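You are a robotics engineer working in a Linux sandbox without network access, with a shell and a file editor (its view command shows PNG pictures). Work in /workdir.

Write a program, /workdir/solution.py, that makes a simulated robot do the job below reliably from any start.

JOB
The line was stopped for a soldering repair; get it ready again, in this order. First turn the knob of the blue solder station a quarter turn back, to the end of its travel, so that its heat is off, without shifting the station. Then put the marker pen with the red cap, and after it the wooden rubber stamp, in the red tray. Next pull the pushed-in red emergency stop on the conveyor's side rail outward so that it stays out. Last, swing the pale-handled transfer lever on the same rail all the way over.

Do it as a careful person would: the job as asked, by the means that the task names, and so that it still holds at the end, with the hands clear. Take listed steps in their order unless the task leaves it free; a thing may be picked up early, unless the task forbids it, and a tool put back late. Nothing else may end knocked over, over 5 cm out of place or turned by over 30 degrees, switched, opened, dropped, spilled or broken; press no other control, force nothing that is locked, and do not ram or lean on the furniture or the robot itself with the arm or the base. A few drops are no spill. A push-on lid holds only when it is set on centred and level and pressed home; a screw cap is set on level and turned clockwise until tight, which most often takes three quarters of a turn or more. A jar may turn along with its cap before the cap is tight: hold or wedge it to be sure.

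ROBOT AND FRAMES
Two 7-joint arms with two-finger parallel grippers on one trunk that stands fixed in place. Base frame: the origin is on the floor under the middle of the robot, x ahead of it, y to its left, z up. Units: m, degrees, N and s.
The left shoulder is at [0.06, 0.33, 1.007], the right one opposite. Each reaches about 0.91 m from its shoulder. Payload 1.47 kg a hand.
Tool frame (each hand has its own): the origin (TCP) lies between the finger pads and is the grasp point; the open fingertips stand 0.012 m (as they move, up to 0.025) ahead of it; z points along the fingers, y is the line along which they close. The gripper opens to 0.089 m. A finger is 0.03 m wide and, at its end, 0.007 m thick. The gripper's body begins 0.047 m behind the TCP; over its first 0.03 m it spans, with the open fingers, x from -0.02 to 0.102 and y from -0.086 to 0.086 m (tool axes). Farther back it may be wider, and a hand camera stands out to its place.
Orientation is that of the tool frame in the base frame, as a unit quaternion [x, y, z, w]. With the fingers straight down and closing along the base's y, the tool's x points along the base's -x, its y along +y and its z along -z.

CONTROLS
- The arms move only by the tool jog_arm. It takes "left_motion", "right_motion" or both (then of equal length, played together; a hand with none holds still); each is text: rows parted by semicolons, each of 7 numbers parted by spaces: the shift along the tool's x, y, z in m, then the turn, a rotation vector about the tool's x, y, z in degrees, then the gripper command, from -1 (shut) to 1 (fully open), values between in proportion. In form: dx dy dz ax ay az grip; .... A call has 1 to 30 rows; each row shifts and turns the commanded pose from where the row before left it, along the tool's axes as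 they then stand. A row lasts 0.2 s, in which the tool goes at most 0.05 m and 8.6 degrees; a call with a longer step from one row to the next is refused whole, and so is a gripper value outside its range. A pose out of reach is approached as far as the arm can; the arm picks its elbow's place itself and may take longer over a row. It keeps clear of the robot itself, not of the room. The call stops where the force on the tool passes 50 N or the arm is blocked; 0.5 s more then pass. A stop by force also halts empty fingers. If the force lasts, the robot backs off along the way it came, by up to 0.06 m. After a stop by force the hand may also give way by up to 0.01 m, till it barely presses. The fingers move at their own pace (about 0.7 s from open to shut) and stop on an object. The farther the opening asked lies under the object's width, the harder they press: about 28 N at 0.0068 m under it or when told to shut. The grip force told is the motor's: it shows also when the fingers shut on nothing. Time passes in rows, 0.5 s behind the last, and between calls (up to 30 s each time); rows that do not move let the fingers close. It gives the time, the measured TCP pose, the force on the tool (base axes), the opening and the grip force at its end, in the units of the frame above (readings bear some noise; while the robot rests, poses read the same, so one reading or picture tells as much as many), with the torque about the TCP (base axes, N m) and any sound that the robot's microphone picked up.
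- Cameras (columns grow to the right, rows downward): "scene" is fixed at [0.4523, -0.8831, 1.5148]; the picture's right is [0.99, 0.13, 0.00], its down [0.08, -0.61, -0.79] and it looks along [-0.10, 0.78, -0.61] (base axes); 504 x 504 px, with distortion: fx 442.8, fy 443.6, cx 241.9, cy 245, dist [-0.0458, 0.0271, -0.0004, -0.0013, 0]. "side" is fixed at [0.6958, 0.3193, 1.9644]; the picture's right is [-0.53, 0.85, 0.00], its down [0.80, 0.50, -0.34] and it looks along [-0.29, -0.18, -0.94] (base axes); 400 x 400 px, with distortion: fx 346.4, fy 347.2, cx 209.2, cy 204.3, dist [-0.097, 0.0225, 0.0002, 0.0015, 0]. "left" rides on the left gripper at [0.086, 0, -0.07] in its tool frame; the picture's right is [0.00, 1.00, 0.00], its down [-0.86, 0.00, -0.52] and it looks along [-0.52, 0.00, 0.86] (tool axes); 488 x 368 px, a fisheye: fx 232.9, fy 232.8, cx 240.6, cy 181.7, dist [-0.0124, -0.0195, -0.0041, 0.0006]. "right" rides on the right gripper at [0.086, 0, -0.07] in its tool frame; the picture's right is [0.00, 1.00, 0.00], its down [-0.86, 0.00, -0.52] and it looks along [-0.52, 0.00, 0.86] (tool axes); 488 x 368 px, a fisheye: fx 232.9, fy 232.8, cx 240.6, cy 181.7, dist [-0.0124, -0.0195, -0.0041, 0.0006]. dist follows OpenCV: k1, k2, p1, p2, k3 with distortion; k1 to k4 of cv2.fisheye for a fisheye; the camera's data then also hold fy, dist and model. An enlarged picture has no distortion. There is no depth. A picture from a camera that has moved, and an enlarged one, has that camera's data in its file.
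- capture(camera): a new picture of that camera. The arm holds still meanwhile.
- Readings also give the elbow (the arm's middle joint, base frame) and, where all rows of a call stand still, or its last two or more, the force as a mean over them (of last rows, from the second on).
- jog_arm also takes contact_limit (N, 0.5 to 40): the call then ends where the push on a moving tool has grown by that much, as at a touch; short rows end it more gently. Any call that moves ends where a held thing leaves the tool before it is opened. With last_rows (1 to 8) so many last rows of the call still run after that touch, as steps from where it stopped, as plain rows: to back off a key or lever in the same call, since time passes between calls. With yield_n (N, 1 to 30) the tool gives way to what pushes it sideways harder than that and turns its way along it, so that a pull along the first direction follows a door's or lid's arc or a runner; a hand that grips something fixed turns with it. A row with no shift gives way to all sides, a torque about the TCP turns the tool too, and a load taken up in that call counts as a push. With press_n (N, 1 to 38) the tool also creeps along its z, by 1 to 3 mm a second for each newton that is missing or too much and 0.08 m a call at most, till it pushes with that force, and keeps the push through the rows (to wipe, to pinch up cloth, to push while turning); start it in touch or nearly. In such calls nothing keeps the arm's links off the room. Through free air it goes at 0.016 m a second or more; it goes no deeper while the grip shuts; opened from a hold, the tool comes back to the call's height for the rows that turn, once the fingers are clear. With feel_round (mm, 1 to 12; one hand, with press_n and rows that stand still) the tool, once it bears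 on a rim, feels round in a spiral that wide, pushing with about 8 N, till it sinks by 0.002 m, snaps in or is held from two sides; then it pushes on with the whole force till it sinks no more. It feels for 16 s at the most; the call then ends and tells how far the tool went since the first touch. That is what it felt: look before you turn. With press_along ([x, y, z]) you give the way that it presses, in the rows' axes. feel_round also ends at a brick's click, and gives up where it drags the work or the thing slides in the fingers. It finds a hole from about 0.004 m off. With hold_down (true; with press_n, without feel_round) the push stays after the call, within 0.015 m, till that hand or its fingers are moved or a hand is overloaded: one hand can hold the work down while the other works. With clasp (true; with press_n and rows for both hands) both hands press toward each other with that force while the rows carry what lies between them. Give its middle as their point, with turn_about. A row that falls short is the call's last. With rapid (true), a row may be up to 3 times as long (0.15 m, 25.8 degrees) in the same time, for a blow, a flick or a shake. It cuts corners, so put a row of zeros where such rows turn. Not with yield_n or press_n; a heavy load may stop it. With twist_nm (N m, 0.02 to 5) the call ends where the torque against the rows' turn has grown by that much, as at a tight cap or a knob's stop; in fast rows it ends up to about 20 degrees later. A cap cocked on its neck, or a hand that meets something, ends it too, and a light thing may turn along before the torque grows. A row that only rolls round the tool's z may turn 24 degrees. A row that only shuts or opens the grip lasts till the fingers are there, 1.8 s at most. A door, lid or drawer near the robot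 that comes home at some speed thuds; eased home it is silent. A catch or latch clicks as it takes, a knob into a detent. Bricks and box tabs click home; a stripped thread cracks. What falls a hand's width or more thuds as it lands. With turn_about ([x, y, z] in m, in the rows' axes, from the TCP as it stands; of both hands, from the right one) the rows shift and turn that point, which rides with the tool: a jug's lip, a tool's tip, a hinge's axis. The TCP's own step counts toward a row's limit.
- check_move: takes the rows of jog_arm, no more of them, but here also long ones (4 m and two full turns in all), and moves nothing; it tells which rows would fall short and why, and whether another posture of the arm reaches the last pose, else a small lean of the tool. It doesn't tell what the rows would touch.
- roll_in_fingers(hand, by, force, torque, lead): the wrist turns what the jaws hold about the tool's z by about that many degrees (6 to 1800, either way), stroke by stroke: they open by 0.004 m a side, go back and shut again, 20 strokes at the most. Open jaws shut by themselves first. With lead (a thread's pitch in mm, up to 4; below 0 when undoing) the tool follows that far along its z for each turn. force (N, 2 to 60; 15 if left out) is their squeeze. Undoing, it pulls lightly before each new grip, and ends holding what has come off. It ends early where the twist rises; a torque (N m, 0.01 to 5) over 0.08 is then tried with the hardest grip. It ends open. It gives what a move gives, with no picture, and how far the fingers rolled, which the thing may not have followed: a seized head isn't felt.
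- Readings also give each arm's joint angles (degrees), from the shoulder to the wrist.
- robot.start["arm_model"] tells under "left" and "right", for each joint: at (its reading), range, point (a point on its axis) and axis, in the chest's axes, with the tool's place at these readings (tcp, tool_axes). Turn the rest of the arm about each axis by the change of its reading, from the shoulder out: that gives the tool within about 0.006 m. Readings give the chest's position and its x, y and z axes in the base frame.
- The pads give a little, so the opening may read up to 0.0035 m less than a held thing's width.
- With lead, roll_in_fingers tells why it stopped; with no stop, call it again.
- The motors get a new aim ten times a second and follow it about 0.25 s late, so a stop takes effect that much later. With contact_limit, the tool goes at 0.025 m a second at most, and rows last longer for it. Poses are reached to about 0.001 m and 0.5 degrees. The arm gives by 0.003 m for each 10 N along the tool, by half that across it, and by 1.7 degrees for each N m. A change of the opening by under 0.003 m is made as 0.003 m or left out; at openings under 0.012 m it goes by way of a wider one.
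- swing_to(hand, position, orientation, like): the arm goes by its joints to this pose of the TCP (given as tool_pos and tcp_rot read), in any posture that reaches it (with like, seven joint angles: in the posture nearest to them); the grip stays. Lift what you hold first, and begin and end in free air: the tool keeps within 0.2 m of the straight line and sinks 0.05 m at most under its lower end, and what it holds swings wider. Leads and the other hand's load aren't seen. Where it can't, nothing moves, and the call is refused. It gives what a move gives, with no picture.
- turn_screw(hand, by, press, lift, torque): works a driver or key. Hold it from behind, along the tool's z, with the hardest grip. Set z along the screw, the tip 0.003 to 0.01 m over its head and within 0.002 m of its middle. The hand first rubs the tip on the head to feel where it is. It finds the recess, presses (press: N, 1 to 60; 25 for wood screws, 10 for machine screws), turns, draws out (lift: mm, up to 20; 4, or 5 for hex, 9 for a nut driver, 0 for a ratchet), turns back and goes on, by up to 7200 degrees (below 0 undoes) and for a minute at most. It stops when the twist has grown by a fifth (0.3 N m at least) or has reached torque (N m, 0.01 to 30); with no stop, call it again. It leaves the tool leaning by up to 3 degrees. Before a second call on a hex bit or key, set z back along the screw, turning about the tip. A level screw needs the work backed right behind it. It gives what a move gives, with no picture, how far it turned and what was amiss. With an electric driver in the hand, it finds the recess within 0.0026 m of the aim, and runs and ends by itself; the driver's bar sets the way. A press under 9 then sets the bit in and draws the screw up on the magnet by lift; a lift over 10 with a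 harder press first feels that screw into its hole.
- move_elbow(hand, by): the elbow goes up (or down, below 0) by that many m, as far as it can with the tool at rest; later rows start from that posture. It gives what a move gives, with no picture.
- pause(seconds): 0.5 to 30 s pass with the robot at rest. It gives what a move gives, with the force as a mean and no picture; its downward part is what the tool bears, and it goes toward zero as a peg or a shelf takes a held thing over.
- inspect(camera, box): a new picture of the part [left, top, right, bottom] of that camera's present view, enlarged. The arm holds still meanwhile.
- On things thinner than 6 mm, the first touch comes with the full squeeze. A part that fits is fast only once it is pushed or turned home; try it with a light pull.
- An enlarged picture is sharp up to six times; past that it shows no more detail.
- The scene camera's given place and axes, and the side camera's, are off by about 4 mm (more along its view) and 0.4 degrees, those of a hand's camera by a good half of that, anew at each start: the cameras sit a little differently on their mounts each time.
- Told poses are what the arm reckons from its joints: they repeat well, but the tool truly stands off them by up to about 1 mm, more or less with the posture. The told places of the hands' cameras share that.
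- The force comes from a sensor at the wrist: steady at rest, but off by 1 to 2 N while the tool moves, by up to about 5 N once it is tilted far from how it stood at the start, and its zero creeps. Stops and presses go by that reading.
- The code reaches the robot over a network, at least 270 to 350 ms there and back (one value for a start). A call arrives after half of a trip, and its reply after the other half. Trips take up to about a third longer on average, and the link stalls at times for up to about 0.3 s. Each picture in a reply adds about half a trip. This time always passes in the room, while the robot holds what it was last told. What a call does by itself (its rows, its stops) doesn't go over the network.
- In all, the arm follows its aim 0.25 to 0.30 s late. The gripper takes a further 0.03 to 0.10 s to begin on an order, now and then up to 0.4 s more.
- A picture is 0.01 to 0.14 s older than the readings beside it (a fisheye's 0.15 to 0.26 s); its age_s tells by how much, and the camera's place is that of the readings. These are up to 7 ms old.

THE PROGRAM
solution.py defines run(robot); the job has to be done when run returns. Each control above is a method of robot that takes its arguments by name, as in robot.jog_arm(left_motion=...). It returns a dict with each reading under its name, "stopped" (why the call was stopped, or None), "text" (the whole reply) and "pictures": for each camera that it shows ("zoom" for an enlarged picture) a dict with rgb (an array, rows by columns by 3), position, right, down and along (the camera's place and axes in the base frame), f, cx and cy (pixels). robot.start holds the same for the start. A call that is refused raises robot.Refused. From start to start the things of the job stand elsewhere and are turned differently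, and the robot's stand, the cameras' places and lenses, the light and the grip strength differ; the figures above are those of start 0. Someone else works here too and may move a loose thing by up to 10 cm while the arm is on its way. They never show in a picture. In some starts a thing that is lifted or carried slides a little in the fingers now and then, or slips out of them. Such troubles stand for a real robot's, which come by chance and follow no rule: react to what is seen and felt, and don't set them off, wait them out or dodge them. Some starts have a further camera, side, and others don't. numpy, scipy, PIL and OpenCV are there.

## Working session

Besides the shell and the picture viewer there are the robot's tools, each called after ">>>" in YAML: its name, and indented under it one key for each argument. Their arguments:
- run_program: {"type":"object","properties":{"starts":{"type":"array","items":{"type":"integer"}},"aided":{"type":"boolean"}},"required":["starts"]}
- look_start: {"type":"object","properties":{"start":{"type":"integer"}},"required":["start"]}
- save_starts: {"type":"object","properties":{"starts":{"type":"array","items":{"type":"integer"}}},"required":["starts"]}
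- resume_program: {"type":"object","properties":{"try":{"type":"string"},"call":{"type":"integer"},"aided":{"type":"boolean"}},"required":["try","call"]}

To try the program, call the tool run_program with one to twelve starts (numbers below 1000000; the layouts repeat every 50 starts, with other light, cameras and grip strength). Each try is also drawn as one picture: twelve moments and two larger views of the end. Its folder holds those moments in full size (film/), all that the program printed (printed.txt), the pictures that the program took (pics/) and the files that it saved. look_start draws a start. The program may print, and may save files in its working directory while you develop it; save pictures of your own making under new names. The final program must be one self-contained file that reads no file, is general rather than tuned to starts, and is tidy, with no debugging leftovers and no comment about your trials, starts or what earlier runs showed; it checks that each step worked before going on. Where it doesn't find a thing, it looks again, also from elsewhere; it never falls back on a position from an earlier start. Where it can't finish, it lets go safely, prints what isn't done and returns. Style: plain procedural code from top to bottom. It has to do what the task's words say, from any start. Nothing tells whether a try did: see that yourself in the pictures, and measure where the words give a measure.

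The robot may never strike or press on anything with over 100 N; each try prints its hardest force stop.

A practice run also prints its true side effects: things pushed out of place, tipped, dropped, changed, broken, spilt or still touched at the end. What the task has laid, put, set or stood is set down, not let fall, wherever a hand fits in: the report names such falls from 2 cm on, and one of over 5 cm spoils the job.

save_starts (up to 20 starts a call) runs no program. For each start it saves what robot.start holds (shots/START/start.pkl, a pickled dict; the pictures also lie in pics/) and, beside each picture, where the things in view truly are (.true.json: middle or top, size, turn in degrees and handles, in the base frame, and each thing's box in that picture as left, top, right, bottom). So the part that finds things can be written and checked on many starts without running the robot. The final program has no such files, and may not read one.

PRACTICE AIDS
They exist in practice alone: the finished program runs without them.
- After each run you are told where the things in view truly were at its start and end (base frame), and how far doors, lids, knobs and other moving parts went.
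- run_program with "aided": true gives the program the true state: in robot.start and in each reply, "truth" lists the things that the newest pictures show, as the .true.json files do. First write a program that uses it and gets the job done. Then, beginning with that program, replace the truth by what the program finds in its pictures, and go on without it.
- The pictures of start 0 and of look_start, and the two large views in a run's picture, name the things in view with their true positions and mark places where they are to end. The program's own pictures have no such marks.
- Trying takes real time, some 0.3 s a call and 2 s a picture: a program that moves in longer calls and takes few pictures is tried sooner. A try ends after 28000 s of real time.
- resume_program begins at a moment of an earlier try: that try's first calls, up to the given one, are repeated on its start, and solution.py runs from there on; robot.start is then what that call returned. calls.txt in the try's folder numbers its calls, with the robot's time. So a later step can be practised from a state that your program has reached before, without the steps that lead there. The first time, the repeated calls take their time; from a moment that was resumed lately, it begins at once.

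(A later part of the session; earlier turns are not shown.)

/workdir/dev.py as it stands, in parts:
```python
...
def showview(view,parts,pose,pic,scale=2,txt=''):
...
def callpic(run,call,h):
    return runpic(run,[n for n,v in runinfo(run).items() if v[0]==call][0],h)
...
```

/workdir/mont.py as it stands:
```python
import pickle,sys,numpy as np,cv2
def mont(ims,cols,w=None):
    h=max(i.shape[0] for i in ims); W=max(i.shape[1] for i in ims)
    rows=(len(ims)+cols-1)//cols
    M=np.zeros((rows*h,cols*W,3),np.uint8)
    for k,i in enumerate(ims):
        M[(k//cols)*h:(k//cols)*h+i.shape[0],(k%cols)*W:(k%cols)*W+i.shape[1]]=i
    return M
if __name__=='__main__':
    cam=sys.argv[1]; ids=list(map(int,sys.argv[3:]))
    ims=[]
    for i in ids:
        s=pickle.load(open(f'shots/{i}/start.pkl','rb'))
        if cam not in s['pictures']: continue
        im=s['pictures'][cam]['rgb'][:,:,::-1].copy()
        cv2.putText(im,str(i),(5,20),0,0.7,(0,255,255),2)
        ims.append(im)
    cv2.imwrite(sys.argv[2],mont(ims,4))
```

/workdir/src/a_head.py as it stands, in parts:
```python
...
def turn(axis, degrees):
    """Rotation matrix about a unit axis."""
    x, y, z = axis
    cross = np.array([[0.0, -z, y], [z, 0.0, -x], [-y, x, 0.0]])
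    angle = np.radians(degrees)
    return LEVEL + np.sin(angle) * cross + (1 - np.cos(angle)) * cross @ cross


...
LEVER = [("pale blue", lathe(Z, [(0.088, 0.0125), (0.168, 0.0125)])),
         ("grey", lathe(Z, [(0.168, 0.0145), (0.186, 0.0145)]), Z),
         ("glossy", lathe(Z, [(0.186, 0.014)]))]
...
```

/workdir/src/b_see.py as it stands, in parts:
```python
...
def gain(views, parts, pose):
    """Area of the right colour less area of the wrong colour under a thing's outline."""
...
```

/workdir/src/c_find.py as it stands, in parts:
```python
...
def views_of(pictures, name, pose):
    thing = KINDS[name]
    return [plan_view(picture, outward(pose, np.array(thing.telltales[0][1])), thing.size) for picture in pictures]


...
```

View /workdir/v/a.png

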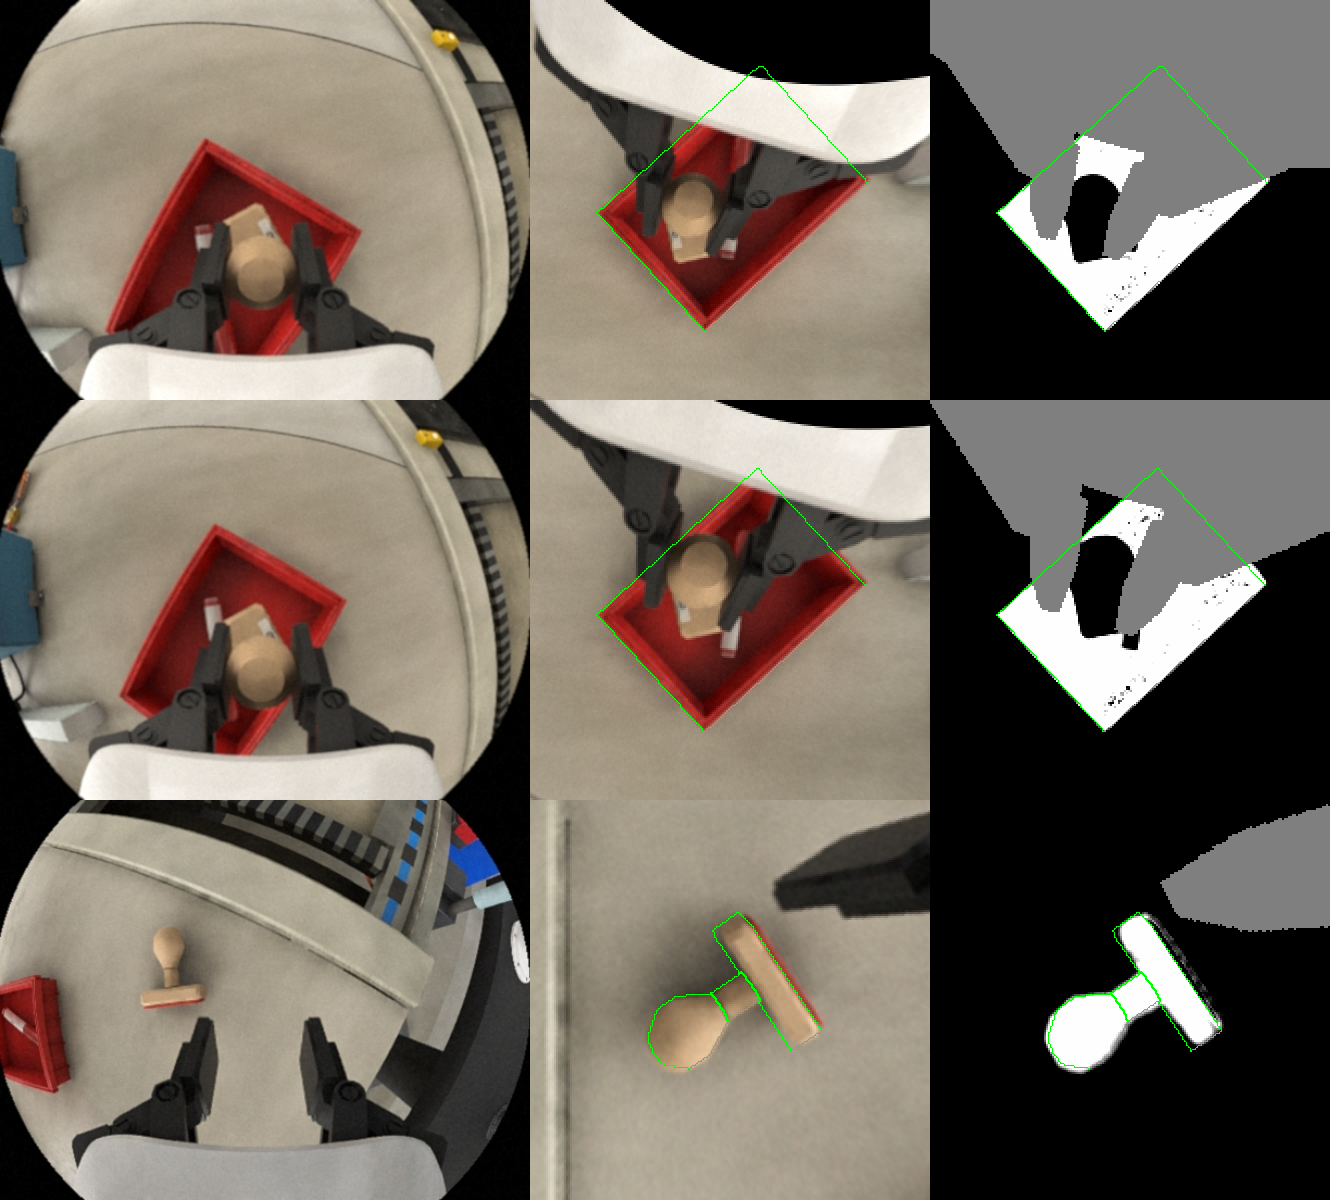

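```bash
cd /workdir && cat > t7.py <<'E'
from dev import *
ims=[]
for run,call,piv in (('009_start10',73,(0.2883,-0.2119,0.7001)),('009_start9',73,(0.2881,-0.2123,0.7006)),('009_start5',76,(0.2407,-0.2107,0.7004))):
    p=callpic(run,call,'right')
    at=lambda a:(np.array(piv),turn(X,-a))
    v=views_of([p],'lever',at(25))
    print([round(gain(v,LEVER,at(a))*1e4,1) for a in range(40,57)])
    ims.append(np.hstack([cv2.resize(p['rgb'][:,:,::-1],None,fx=400/368,fy=400/368),showview(v[0],LEVER,at(49.4),p)]))
cv2.imwrite('v/a.png',np.vstack(ims))
E
python t7.py
```

```text
[5.5, 6.4, 6.9, 7.3, 7.6, 7.7, 7.8, 7.6, 7.5, 7.1, 6.5, 6.3, 6.0, 5.7, 5.5, 5.3, 5.2]
[6.9, 7.8, 8.8, 9.8, 10.5, 11.4, 12.0, 13.0, 13.6, 14.0, 14.0, 13.4, 12.8, 12.2, 11.8, 11.2, 10.7]
[6.1, 7.0, 8.1, 9.1, 10.0, 10.9, 11.6, 12.0, 12.3, 12.5, 12.2, 11.8, 11.1, 10.5, 9.9, 9.4, 8.7]
```

View /workdir/v/a.png

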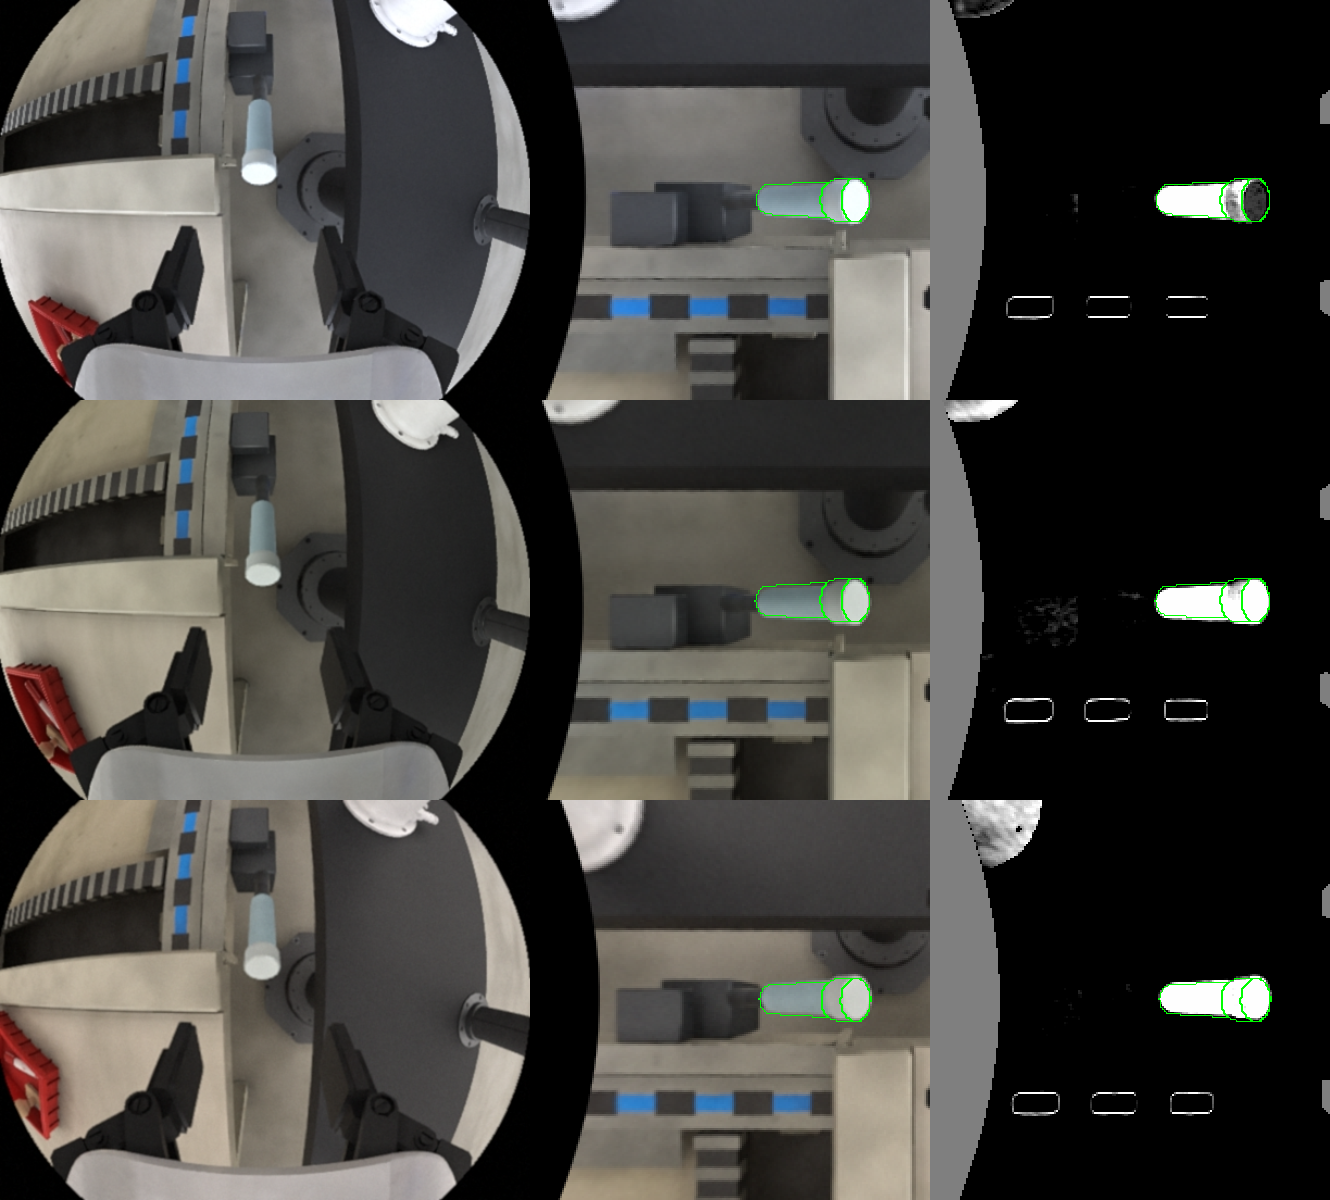

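```bash
cd /workdir && cat mk.sh debug_tail.py ed.py && cat src/a_head.py src/b_see.py
```

```text
#!/bin/sh
cd /workdir
cat src/*.py > solution.py
[ "$1" = final ] || cat debug_tail.py >> solution.py
python -c "import ast;ast.parse(open('solution.py').read())" && wc -l solution.py


# ======== development logging only ========
import sys as _sys
np.set_printoptions(precision=4, suppress=True, linewidth=200)
_N = [0]
_TRUTH = {}
_NAMES = {"marker": "marker pen", "stamp": "rubber stamp", "tray": "red reject tray", "solder station": "solder station heat knob",
          "emergency stop": "emergency stop", "lever": "transfer lever"}


def _who():
    f, names = _sys._getframe(2), []
    while f and f.f_code.co_name != "run" and len(names) < 6:
        if f.f_code.co_name not in ("follow", "go", "<listcomp>", "wrapped", "<genexpr>"):
            names.append(f.f_code.co_name)
        f = f.f_back
    return "<".join(names[:3])


def _truth(reply):
    for t in reply.get("truth", []):
        _TRUTH[t["name"]] = t


def _state():
    out = []
    for n, t in _TRUTH.items():
        key = (t.get("centre", t.get("top")), t.get("yaw"), t.get("tilt"), t.get("now"))
        if _TRUTH_OLD.get(n) != key:
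            _TRUTH_OLD[n] = key
            out.append("%s=%s" % (n.split()[-1], [k for k in key if k is not None]))
    return (" TRUTH " + " ".join(out)) if out else ""


_TRUTH_OLD = {}


class _Spy:
    def __init__(self, robot):
        self._robot, self.start, self.Refused = robot, robot.start, robot.Refused
        _truth(robot.start)
        print(_state())

    def __getattr__(self, name):
        def call(**kw):
            _N[0] += 1
            try:
                r = getattr(self._robot, name)(**kw)
            except self.Refused as e:
                print(_N[0], name, "REFUSED", e, _who())
                raise
            _truth(r)
            h = kw.get("hand") or ("left" if "left_motion" in kw else "right" if "right_motion" in kw else None)
            if h and h + "_tool_pos" in r:
                rows = len(kw.get(h + "_motion", "").split(";"))
                print("%3d t%5.1f %s %s r%d %s p%s F%s w%.4f J%s%s%s%s" % (
                    _N[0], r["time_s"], h[0], name[:5], rows, _who(), r[h + "_tool_pos"], r[h + "_ft_force"], r[h + "_gripper_width"],
                    [round(a) for a in r[h + "_joint angles"]], " STOPPED " + str(r["stopped"]) if r["stopped"] else "",
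                    "".join(" " + l for l in r["text"].split("\n") if l.startswith("heard")), _state()))
            else:
                print("%3d %s %s%s" % (_N[0], name, _who(), _state()))
            return r
        return call


def _err(name, pose):
    t = _TRUTH.get(_NAMES[name])
    if pose is None:
        return "None"
    s = "%s yaw %.1f%s" % (pose[0], bearing(pose[1][:, 0]), "" if pose[1][2, 2] > 0.8 else " LYING")
    if t:
        s += " err %s" % ((pose[0] - np.array(t.get("pivot", t.get("centre", t.get("top")))))[:2] * 1000).round(1)
    return s


def _wrap(name, show):
    inner = globals()[name]

    def wrapped(*a, **k):
        r = inner(*a, **k)
        text = show(a, r)
        if text:
            print("      ", name, text)
        return r
    globals()[name] = wrapped


_wrap("spot", lambda a, r: "%s %s%s" % (a[1], _err(a[1], r), "" if r is None else " like %.2f" % likeness(views_of([a[0]], a[1], r), KINDS[a[1]].parts, r)))
_wrap("confirm", lambda a, r: "%s %s%s" % (a[1], _err(a[1], r), " like %.2f" % likeness(views_of(a[0], a[1], r or a[2]), KINDS[a[1]].parts, r or a[2])))
_wrap("fit_knob", lambda a, r: _err("solder station", r))
_wrap("pointer_angle", lambda a, r: str(r))
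_wrap("lever_angle", lambda a, r: str(r))
_wrap("settle", lambda a, r: "" if r else "NOT ARRIVED by %s %s" % ((a[0].aim[a[1]][0] - a[3][0]) * 1000, turn_between(a[3][1], a[0].aim[a[1]][1]).round(1)))
_wrap("plan", lambda a, r: "None" if r is None else "tilt %.0f twist %.0f at %s in tray %s" % (
    np.degrees(np.arccos(-r[1][1][2, 2])), wound("left", r[1])[1], r[1][0], inward(a[0].things["tray"], r[1][0])))


def _inhand(a, r):
    rig = a[0]
    if not rig.load or _NAMES[rig.load.name] not in _TRUTH:
        return ""
    t = _TRUTH[_NAMES[rig.load.name]]
    tool = pose_of(rig, "left")
    pose = chain(tool, relative(rig.load.grip, (np.zeros(3), LEVEL)))
    centre = outward(pose, 0.038 * Z * (rig.load.name == "stamp"))
    return "IN HAND off by (tool axes) %s yaw %.0f vs %s tilt %s" % (
        ((np.array(t["centre"]) - centre) @ tool[1] * 1000).round(1), bearing(pose[1][:, 0]), t.get("yaw"), t.get("tilt"))


_wrap("look", _inhand)
_run = run


def run(robot):
    _run(_Spy(robot))
def sub(f,a,b):
    s=open(f).read(); assert s.count(a)==1,(f,a,s.count(a)); open(f,'w').write(s.replace(a,b))
"""Gets the line ready: heat off, marker and stamp into the tray, stop pulled out, lever swung over.

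Things are found in the hand cameras' pictures by fitting their outlines to colour. The left hand
works on the bench, the right hand on the conveyor's rail. Lengths are in m, angles in degrees;
a pose is a pair (position, rotation matrix).
"""
from itertools import product
from types import SimpleNamespace

import cv2
import numpy as np
from scipy.spatial.transform import Rotation

X, Y, Z = LEVEL = np.eye(3)
OPEN = 0.089
BENCH_GUESS = 0.765
LIKE_ENOUGH = 0.55
SHOULDERS = {"left": np.array([0.06, 0.33, 1.007]), "right": np.array([0.06, -0.33, 1.007])}
# The middle and half-width of the square in which each hand looks for its work.
FIELDS = {"left": (np.array([0.56, 0.33, 0]), 0.47), "right": (np.array([0.31, -0.33, 0]), 0.35)}
# Where each hand looks from: the arm's bearing and reach, the camera's heading and the tool's pitch.
VANTAGES = {"left": [(-15, 0.48, -15, 30), (-40, 0.5, -40, 15), (15, 0.55, 15, 15), (-15, 0.42, -15, 0),
                     (-10, 0.68, -10, 25)],
            "right": [(0, 0.29, -90, 10), (22, 0.33, -90, 0), (-35, 0.33, -90, 0), (0, 0.36, 0, 0)]}
# With the elbow inward the left wrist has room to roll both ways at the knob.
KNOB_POSTURE = [60, 50, -88, 145, 80, 58, 95]


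# ---------------------------------------------------------------- geometry

def turn(axis, degrees):
    """Rotation matrix about a unit axis."""
    x, y, z = axis
    cross = np.array([[0.0, -z, y], [z, 0.0, -x], [-y, x, 0.0]])
    angle = np.radians(degrees)
    return LEVEL + np.sin(angle) * cross + (1 - np.cos(angle)) * cross @ cross


def turn_between(first, second):
    """Rotation vector (degrees, base axes) from one orientation to another."""
    return Rotation.from_matrix(second @ first.T).as_rotvec(degrees=True)


def facing(heading, pitch=0):
    """Tool orientation with the camera toward heading and the fingers down, tipped that way by pitch."""
    return turn(Z, heading) @ turn(Y, -pitch) @ turn(X, 180)


def wrap(degrees):
    return (degrees + 180) % 360 - 180


def bearing(vector):
    return np.degrees(np.arctan2(vector[1], vector[0]))


def length(vector):
    return float(np.sqrt(vector @ vector))


def outward(pose, points):
    """Points of a pose's own frame in the base frame."""
    return pose[0] + points @ pose[1].T


def inward(pose, points):
    """Base-frame points in a pose's own frame."""
    return (points - pose[0]) @ pose[1]


def chain(frame, pose):
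    """A pose that is given in a frame's own axes, in the base frame."""
    return outward(frame, pose[0]), frame[1] @ pose[1]


def relative(frame, pose):
    """A base-frame pose in a frame's own axes."""
    return inward(frame, pose[0]), frame[1].T @ pose[1]


def backed(pose, distance):
    """A tool pose drawn back along the fingers."""
    return pose[0] - distance * pose[1][:, 2], pose[1]


def raised(pose, height):
    return pose[0] + height * Z, pose[1]


def block(xs, ys, zs):
    return np.array(list(product(xs, ys, zs)), float)


def lathe(axis, profile):
    """Rings round the x or z axis; the profile lists (place along the axis, radius)."""
    angles = np.linspace(0, 2 * np.pi, 20, endpoint=False)
    ring = np.outer(np.cos(angles), Y) + np.outer(np.sin(angles), np.cross(axis, Y))
    return np.vstack([along * axis + radius * ring for along, radius in profile])


# ---------------------------------------------------------------- the things, as convex coloured parts
# A part is (colour, points); one that need not show also gives the side from which it can be seen.

# Origin on the bench under the knob's foot, x pointing into the front panel.
STATION = [("blue", block((0.002, 0.14), (-0.148, -0.0685), (0, 0.03))),
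           ("yellow", block((0.009, 0.0675), (-0.142, -0.0825), (0.03, 0.034))),
           ("blue", block((0.0015, 0.1425), (-0.056, 0.056), (0.002, 0.084)))]
IRON_HOLDER = block((0.035, 0.125), (-0.153, -0.09), (0, 0.135))
# Origin at the knob's foot.
KNOB_HEIGHT, KNOB_LENGTH, KNOB_WIDTH, KNOB_OFF = 0.028, 0.018, 0.0255, 2.5
KNOB = lathe(X, [(-0.0166, 0.0112), (-0.0158, 0.012), (-0.0015, 0.0126)])
# Origin in the middle of the underside, x along the long side.
TRAY_INSIDE, TRAY_FLOOR, TRAY_RIM = np.array([0.096, 0.066]), 0.004, 0.05
TRAY = [("red", np.vstack([block((-0.1005, 0.1005), (-0.0708, 0.0708), (0, TRAY_RIM)),
                           block((-0.1045, 0.1045), (-0.0755, 0.0755), (0.041, 0.045))]))]
TRAY_WALLS = [wall * [side, side, 1] for side in (-1, 1)
              for wall in (block((TRAY_INSIDE[0], 0.105), (-0.076, 0.076), (0, TRAY_RIM)),
                           block((-0.105, 0.105), (TRAY_INSIDE[1], 0.076), (0, TRAY_RIM)))]
# Origin in the middle, x toward the cap.
MARKER = [("red", lathe(X, [(-0.0675, 0.008), (-0.06, 0.008)])),
          ("red", lathe(X, [(0.021, 0.009), (0.064, 0.009), (0.0675, 0.006)])),
          ("white", lathe(X, [(along, 0.0082) for along in (-0.06, -0.04, -0.02, 0, 0.019)]))]
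# Origin in the middle of the rubber, x along the block, z up the handle.
STAMP = [("wood", block(np.linspace(-0.0302, 0.0302, 7), (-0.015, 0, 0.015), (0.003, 0.02))),
         ("wood", lathe(Z, [(0.02, 0.0076), (0.04, 0.0076)])),
         ("wood", lathe(Z, [(0.039, 0.0076), (0.054, 0.0155), (0.066, 0.0155), (0.076, 0.008)])),
         ("label", block((-0.0235, 0.0235), (-0.0153,), (0.008, 0.018)), -Y),
         ("rubber", block((-0.0285, 0.0285), (-0.0138, 0.0138), (0.003, 0)), -Z)]
# Origin in the middle of the cap's top, x along the rail.
STOP_TRAVEL, STOP_WIDTH = 0.012, 0.054
STOP = [("red", np.vstack([block((-0.044, 0.044), (-0.022, 0.022), (0,)),
                           block((-0.043, 0.043), (-0.0275, 0.0275), (-0.005, -0.0185))])),
        ("red", block((-0.0525, -0.047), (-0.0205, 0.0205), (-0.006, -0.0475))),
        ("red", block((0.047, 0.0525), (-0.0205, 0.0205), (-0.006, -0.0475)))]
# Origin on the pivot, z up the lever.
LEVER_THROW, LEVER_GRIP, LEVER_WIDTH = 50, 0.168, 0.029
LEVER = [("pale blue", lathe(Z, [(0.088, 0.0125), (0.168, 0.0125)])),
         ("grey", lathe(Z, [(0.168, 0.0145), (0.186, 0.0145)]), Z),
         ("glossy", lathe(Z, [(0.186, 0.014)]))]


def fingertip(opening):
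    """How far ahead of the TCP the fingertips stand."""
    return np.sqrt(0.055 ** 2 - (opening / 2 - 0.009) ** 2) - 0.03


def finger_pieces(opening):
    """Corners (y, z) of a finger's pad and of its linkage, in the tool frame."""
    half, tip = opening / 2, fingertip(opening)
    return ([(half, tip), (half + 0.007, tip), (half + 0.012, tip - 0.02), (half + 0.012, tip - 0.045),
             (half, tip - 0.04)],
            [(half + 0.004, tip - 0.04), (half + 0.018, tip - 0.04), (0.054 + 0.5 * half, -0.058), (half, -0.058)])


def kind(parts, size, rests, telltales, solids=None, yaws=range(0, 360, 15)):
    """What is known of a thing: its parts, the half-width of a view that holds it, its ways of resting
    (orientation, origin's height over the bench), its tell-tale patches (colour, middle, area range),
    the boxes that the hand must keep clear of, and the turns about the vertical to try."""
    outlines = [part[1] for part in parts]
    return SimpleNamespace(parts=parts, size=size, rests=rests, telltales=telltales, yaws=yaws,
                           points=np.vstack(outlines),
                           lows=np.array([points.min(axis=0) for points in solids or outlines]),
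                           highs=np.array([points.max(axis=0) for points in solids or outlines]))


KINDS = {
    "solder station": kind(STATION, 0.26, [(LEVEL, 0)], [("yellow", (0.038, -0.112, 0.033), 0.0008, 0.007)],
                           solids=[STATION[0][1], STATION[2][1], IRON_HOLDER, KNOB + KNOB_HEIGHT * Z]),
    "tray": kind(TRAY, 0.2, [(LEVEL, 0)], [("red", (0, 0, 0.035), 0.006, 0.09)], solids=TRAY_WALLS,
                 yaws=range(0, 180, 15)),
    "marker": kind(MARKER, 0.13, [(LEVEL, 0.009)],
                   [("red", (0.044, 0, 0), 0.0003, 0.0025), ("white", (-0.02, 0, 0), 0.0005, 0.003)]),
    "stamp": kind(STAMP, 0.1, [(LEVEL, 0), (turn(X, 90), 0.0155), (turn(X, -90), 0.0155),
                               (turn(Y, 104), 0.03), (turn(Y, -104), 0.03)],
                  [("wood", (0, 0, along), 0.0007, 0.009) for along in (0.032, 0.044, 0.056)]),
    "emergency stop": kind(STOP, 0.11, [(LEVEL, 0.02)], [("red", (0, 0, -0.01), 0.002, 0.016)],
                           yaws=range(0, 180, 15)),
    "lever": kind(LEVER, 0.13, [(LEVEL, -0.065)], [("pale blue", (0, 0, 0.14), 0.0004, 0.012)], yaws=[0]),
}
ON_BENCH = ("solder station", "tray", "marker", "stamp")
# For the things to be carried: their width at the grip, their long axis and the points to take them by.
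HANDLES = {"marker": (0.017, X, [0 * X, 0.02 * X, -0.02 * X]), "stamp": (0.031, Z, [0.059 * Z])}

# ---------------------------------------------------------------- seeing

def project(picture, points):
    """Pixels of base-frame points in a hand camera's picture, fisheye or enlarged."""
    axes = np.array([picture["right"], picture["down"], picture["along"]])
    x, y, z = np.moveaxis((points - picture["position"]) @ axes.T, -1, 0)
    if picture.get("model") == "fisheye":
        radius = np.hypot(x, y) + 1e-9
        angle = np.arctan2(radius, z)
        scale = angle * np.polyval([*picture["dist"][::-1], 1], angle ** 2) / radius
    else:
        scale = 1 / np.maximum(z, 1e-6)
    return (picture["f"] * x * scale + picture["cx"],
            picture.get("fy", picture["f"]) * y * scale + picture["cy"])


def ramp(value, edge, width):
    """From -1 well below the edge to 1 well above it."""
    return np.clip((value - edge) / width, -1, 1)


def colour_evidence(rgb):
    """For each colour, how far each pixel speaks for it (1) or against it (-1)."""
    logs = np.log(rgb + 0.02)
    warm, golden = logs[..., 0] - logs[..., 1], logs[..., 1] - logs[..., 2]
    tint, bright = warm + golden, rgb.max(axis=2)
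    rules = {
        "red": [np.maximum(ramp(warm, 0.45, 0.15), ramp((warm - golden) * bright, 0.22, 0.08)),
                ramp(-golden, -0.35, 0.1)],
        "blue": [ramp(-tint, 0.1, 0.1), ramp(-golden, 0.05, 0.05)],
        "yellow": [ramp(golden, 0.5, 0.15), ramp(-warm, -0.35, 0.1)],
        "wood": [ramp(tint, 0.28, 0.06), ramp(golden, 0.13, 0.04), ramp(-golden, -0.5, 0.1),
                 ramp(-warm, -0.55, 0.1)],
        "white": [ramp(-golden, -0.06, 0.035), ramp(tint, -0.15, 0.05), ramp(-warm, -0.4, 0.15),
                  ramp(bright, 0.55, 0.15)],
        "pale blue": [ramp(-warm * bright, 0.035, 0.02), ramp(tint, -0.35, 0.08), ramp(bright, 0.48, 0.1)],
        "glare": [ramp(-tint, 0.01, 0.02), ramp(tint, -0.35, 0.08), ramp(bright, 1, 0.02)],
    }
    evidence = {name: np.min(terms, axis=0) for name, terms in rules.items()}
    return {**evidence, "label": np.minimum(0, -evidence["wood"]), "rubber": np.minimum(0, evidence["red"]),
            "glossy": np.maximum(evidence["pale blue"], evidence["glare"]), "grey": np.maximum(0, evidence["pale blue"])}


def plan_view(picture, centre, reach, size=200):
    """The picture laid onto the level plane through centre, as colour evidence; rows run along x."""
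    step = 2 * reach / size
    offsets = (np.arange(size) - (size - 1) / 2) * step
    columns, rows = project(picture, centre + offsets[:, None, None] * X + offsets[None, :, None] * Y)
    columns, rows = columns.astype(np.float32), rows.astype(np.float32)
    evidence = colour_evidence(cv2.remap(picture["balanced"], columns, rows, cv2.INTER_LINEAR))
    known = cv2.remap(picture["free"], columns, rows, cv2.INTER_NEAREST)
    return SimpleNamespace(eye=picture["position"], centre=centre, step=step, size=size, known=known,
                           evidence={name: value * known for name, value in evidence.items()})


def paint(view, parts, pose):
    """Picture of a thing at a pose in a plan view: each pixel holds the number of its part, or 0."""
    labels = np.zeros((view.size, view.size), np.uint8)
    for number, (_, points, *side) in enumerate(parts, 1):
        if side and (inward(pose, view.eye) - points[0]) @ side[0] < 0:
            continue
        rays = outward(pose, points) - view.eye
        scale = (view.centre[2] - view.eye[2]) / np.minimum(rays[:, 2:], -0.005)
        spots = (view.eye + rays * scale - view.centre)[:, 1::-1] / view.step + (view.size - 1) / 2
        hull = cv2.convexHull(np.round(np.clip(spots, -2000, 2000) * 16).astype(np.int32))
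        cv2.fillConvexPoly(labels, hull, number, shift=4)
    return labels


def gain(views, parts, pose):
    """Area of the right colour less area of the wrong colour under a thing's outline."""
    total = 0.0
    for view in views:
        labels = paint(view, parts, pose)
        for number, part in enumerate(parts, 1):
            total += float(view.evidence[part[0]][labels == number].sum()) * view.step ** 2
    return total


def likeness(views, parts, pose):
    """How well a thing explains its poorest view: each colour fills its parts and ends at them."""
    colours, marks = [part[0] for part in parts if len(part) == 2], []
    for view in views:
        labels = paint(view, parts, pose)
        inside = (labels > 0).astype(np.uint8)
        near, far = (cv2.dilate(inside, np.ones((width, width), np.uint8)) for width in (7, 19))
        border = (far > near) & (view.known > 0)
        if view.known[inside > 0].sum() <= 0.5 * inside.sum() or not border.any():
            return -1.0
        for colour in set(colours):
            numbers = [number for number, part in enumerate(parts, 1) if part[0] == colour]
            area = np.isin(labels, numbers)
            shown = view.evidence[colour][area & (view.known > 0)]
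            marks.append(float(np.mean(shown > 0)) if len(shown) > 0.3 * area.sum() else 0.0)
        marks.append(1 - float(np.mean(view.evidence[colours[-1]][border] > 0)))
    return min(marks)


def climb(score, start, steps, rounds=5):
    """Pattern search for the values with the highest score; a step of 0 keeps that value."""
    best, steps = np.array(start, float), np.array(steps, float)
    top = score(best)
    for _ in range(rounds):
        for _ in range(25):
            before = best
            for move in np.diag(steps)[steps > 0]:
                for trial in (best + move, best - move):
                    value = score(trial)
                    if value > top:
                        best, top = trial, value
                        break
            if best is before:
                break
            onward = 2 * best - before
            value = score(onward)
            if value > top:
                best, top = onward, value
        steps /= 2
    return best


def refine(views, parts, pose, steps):
    """The pose nearby that fits the views best; steps are for x, y, z and the turn about the vertical."""
    pivot = outward(pose, np.vstack([part[1] for part in parts]).mean(axis=0))

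    def moved(change):
        rotation = turn(Z, change[3])
        return pivot + change[:3] + rotation @ (pose[0] - pivot), rotation @ pose[1]

    reluctance = np.array([1e-3, 1e-3, 1e-3, 1e-6])
    return moved(climb(lambda change: gain(views, parts, moved(change)) - reluctance @ np.abs(change),
                       np.zeros(4), steps))
```

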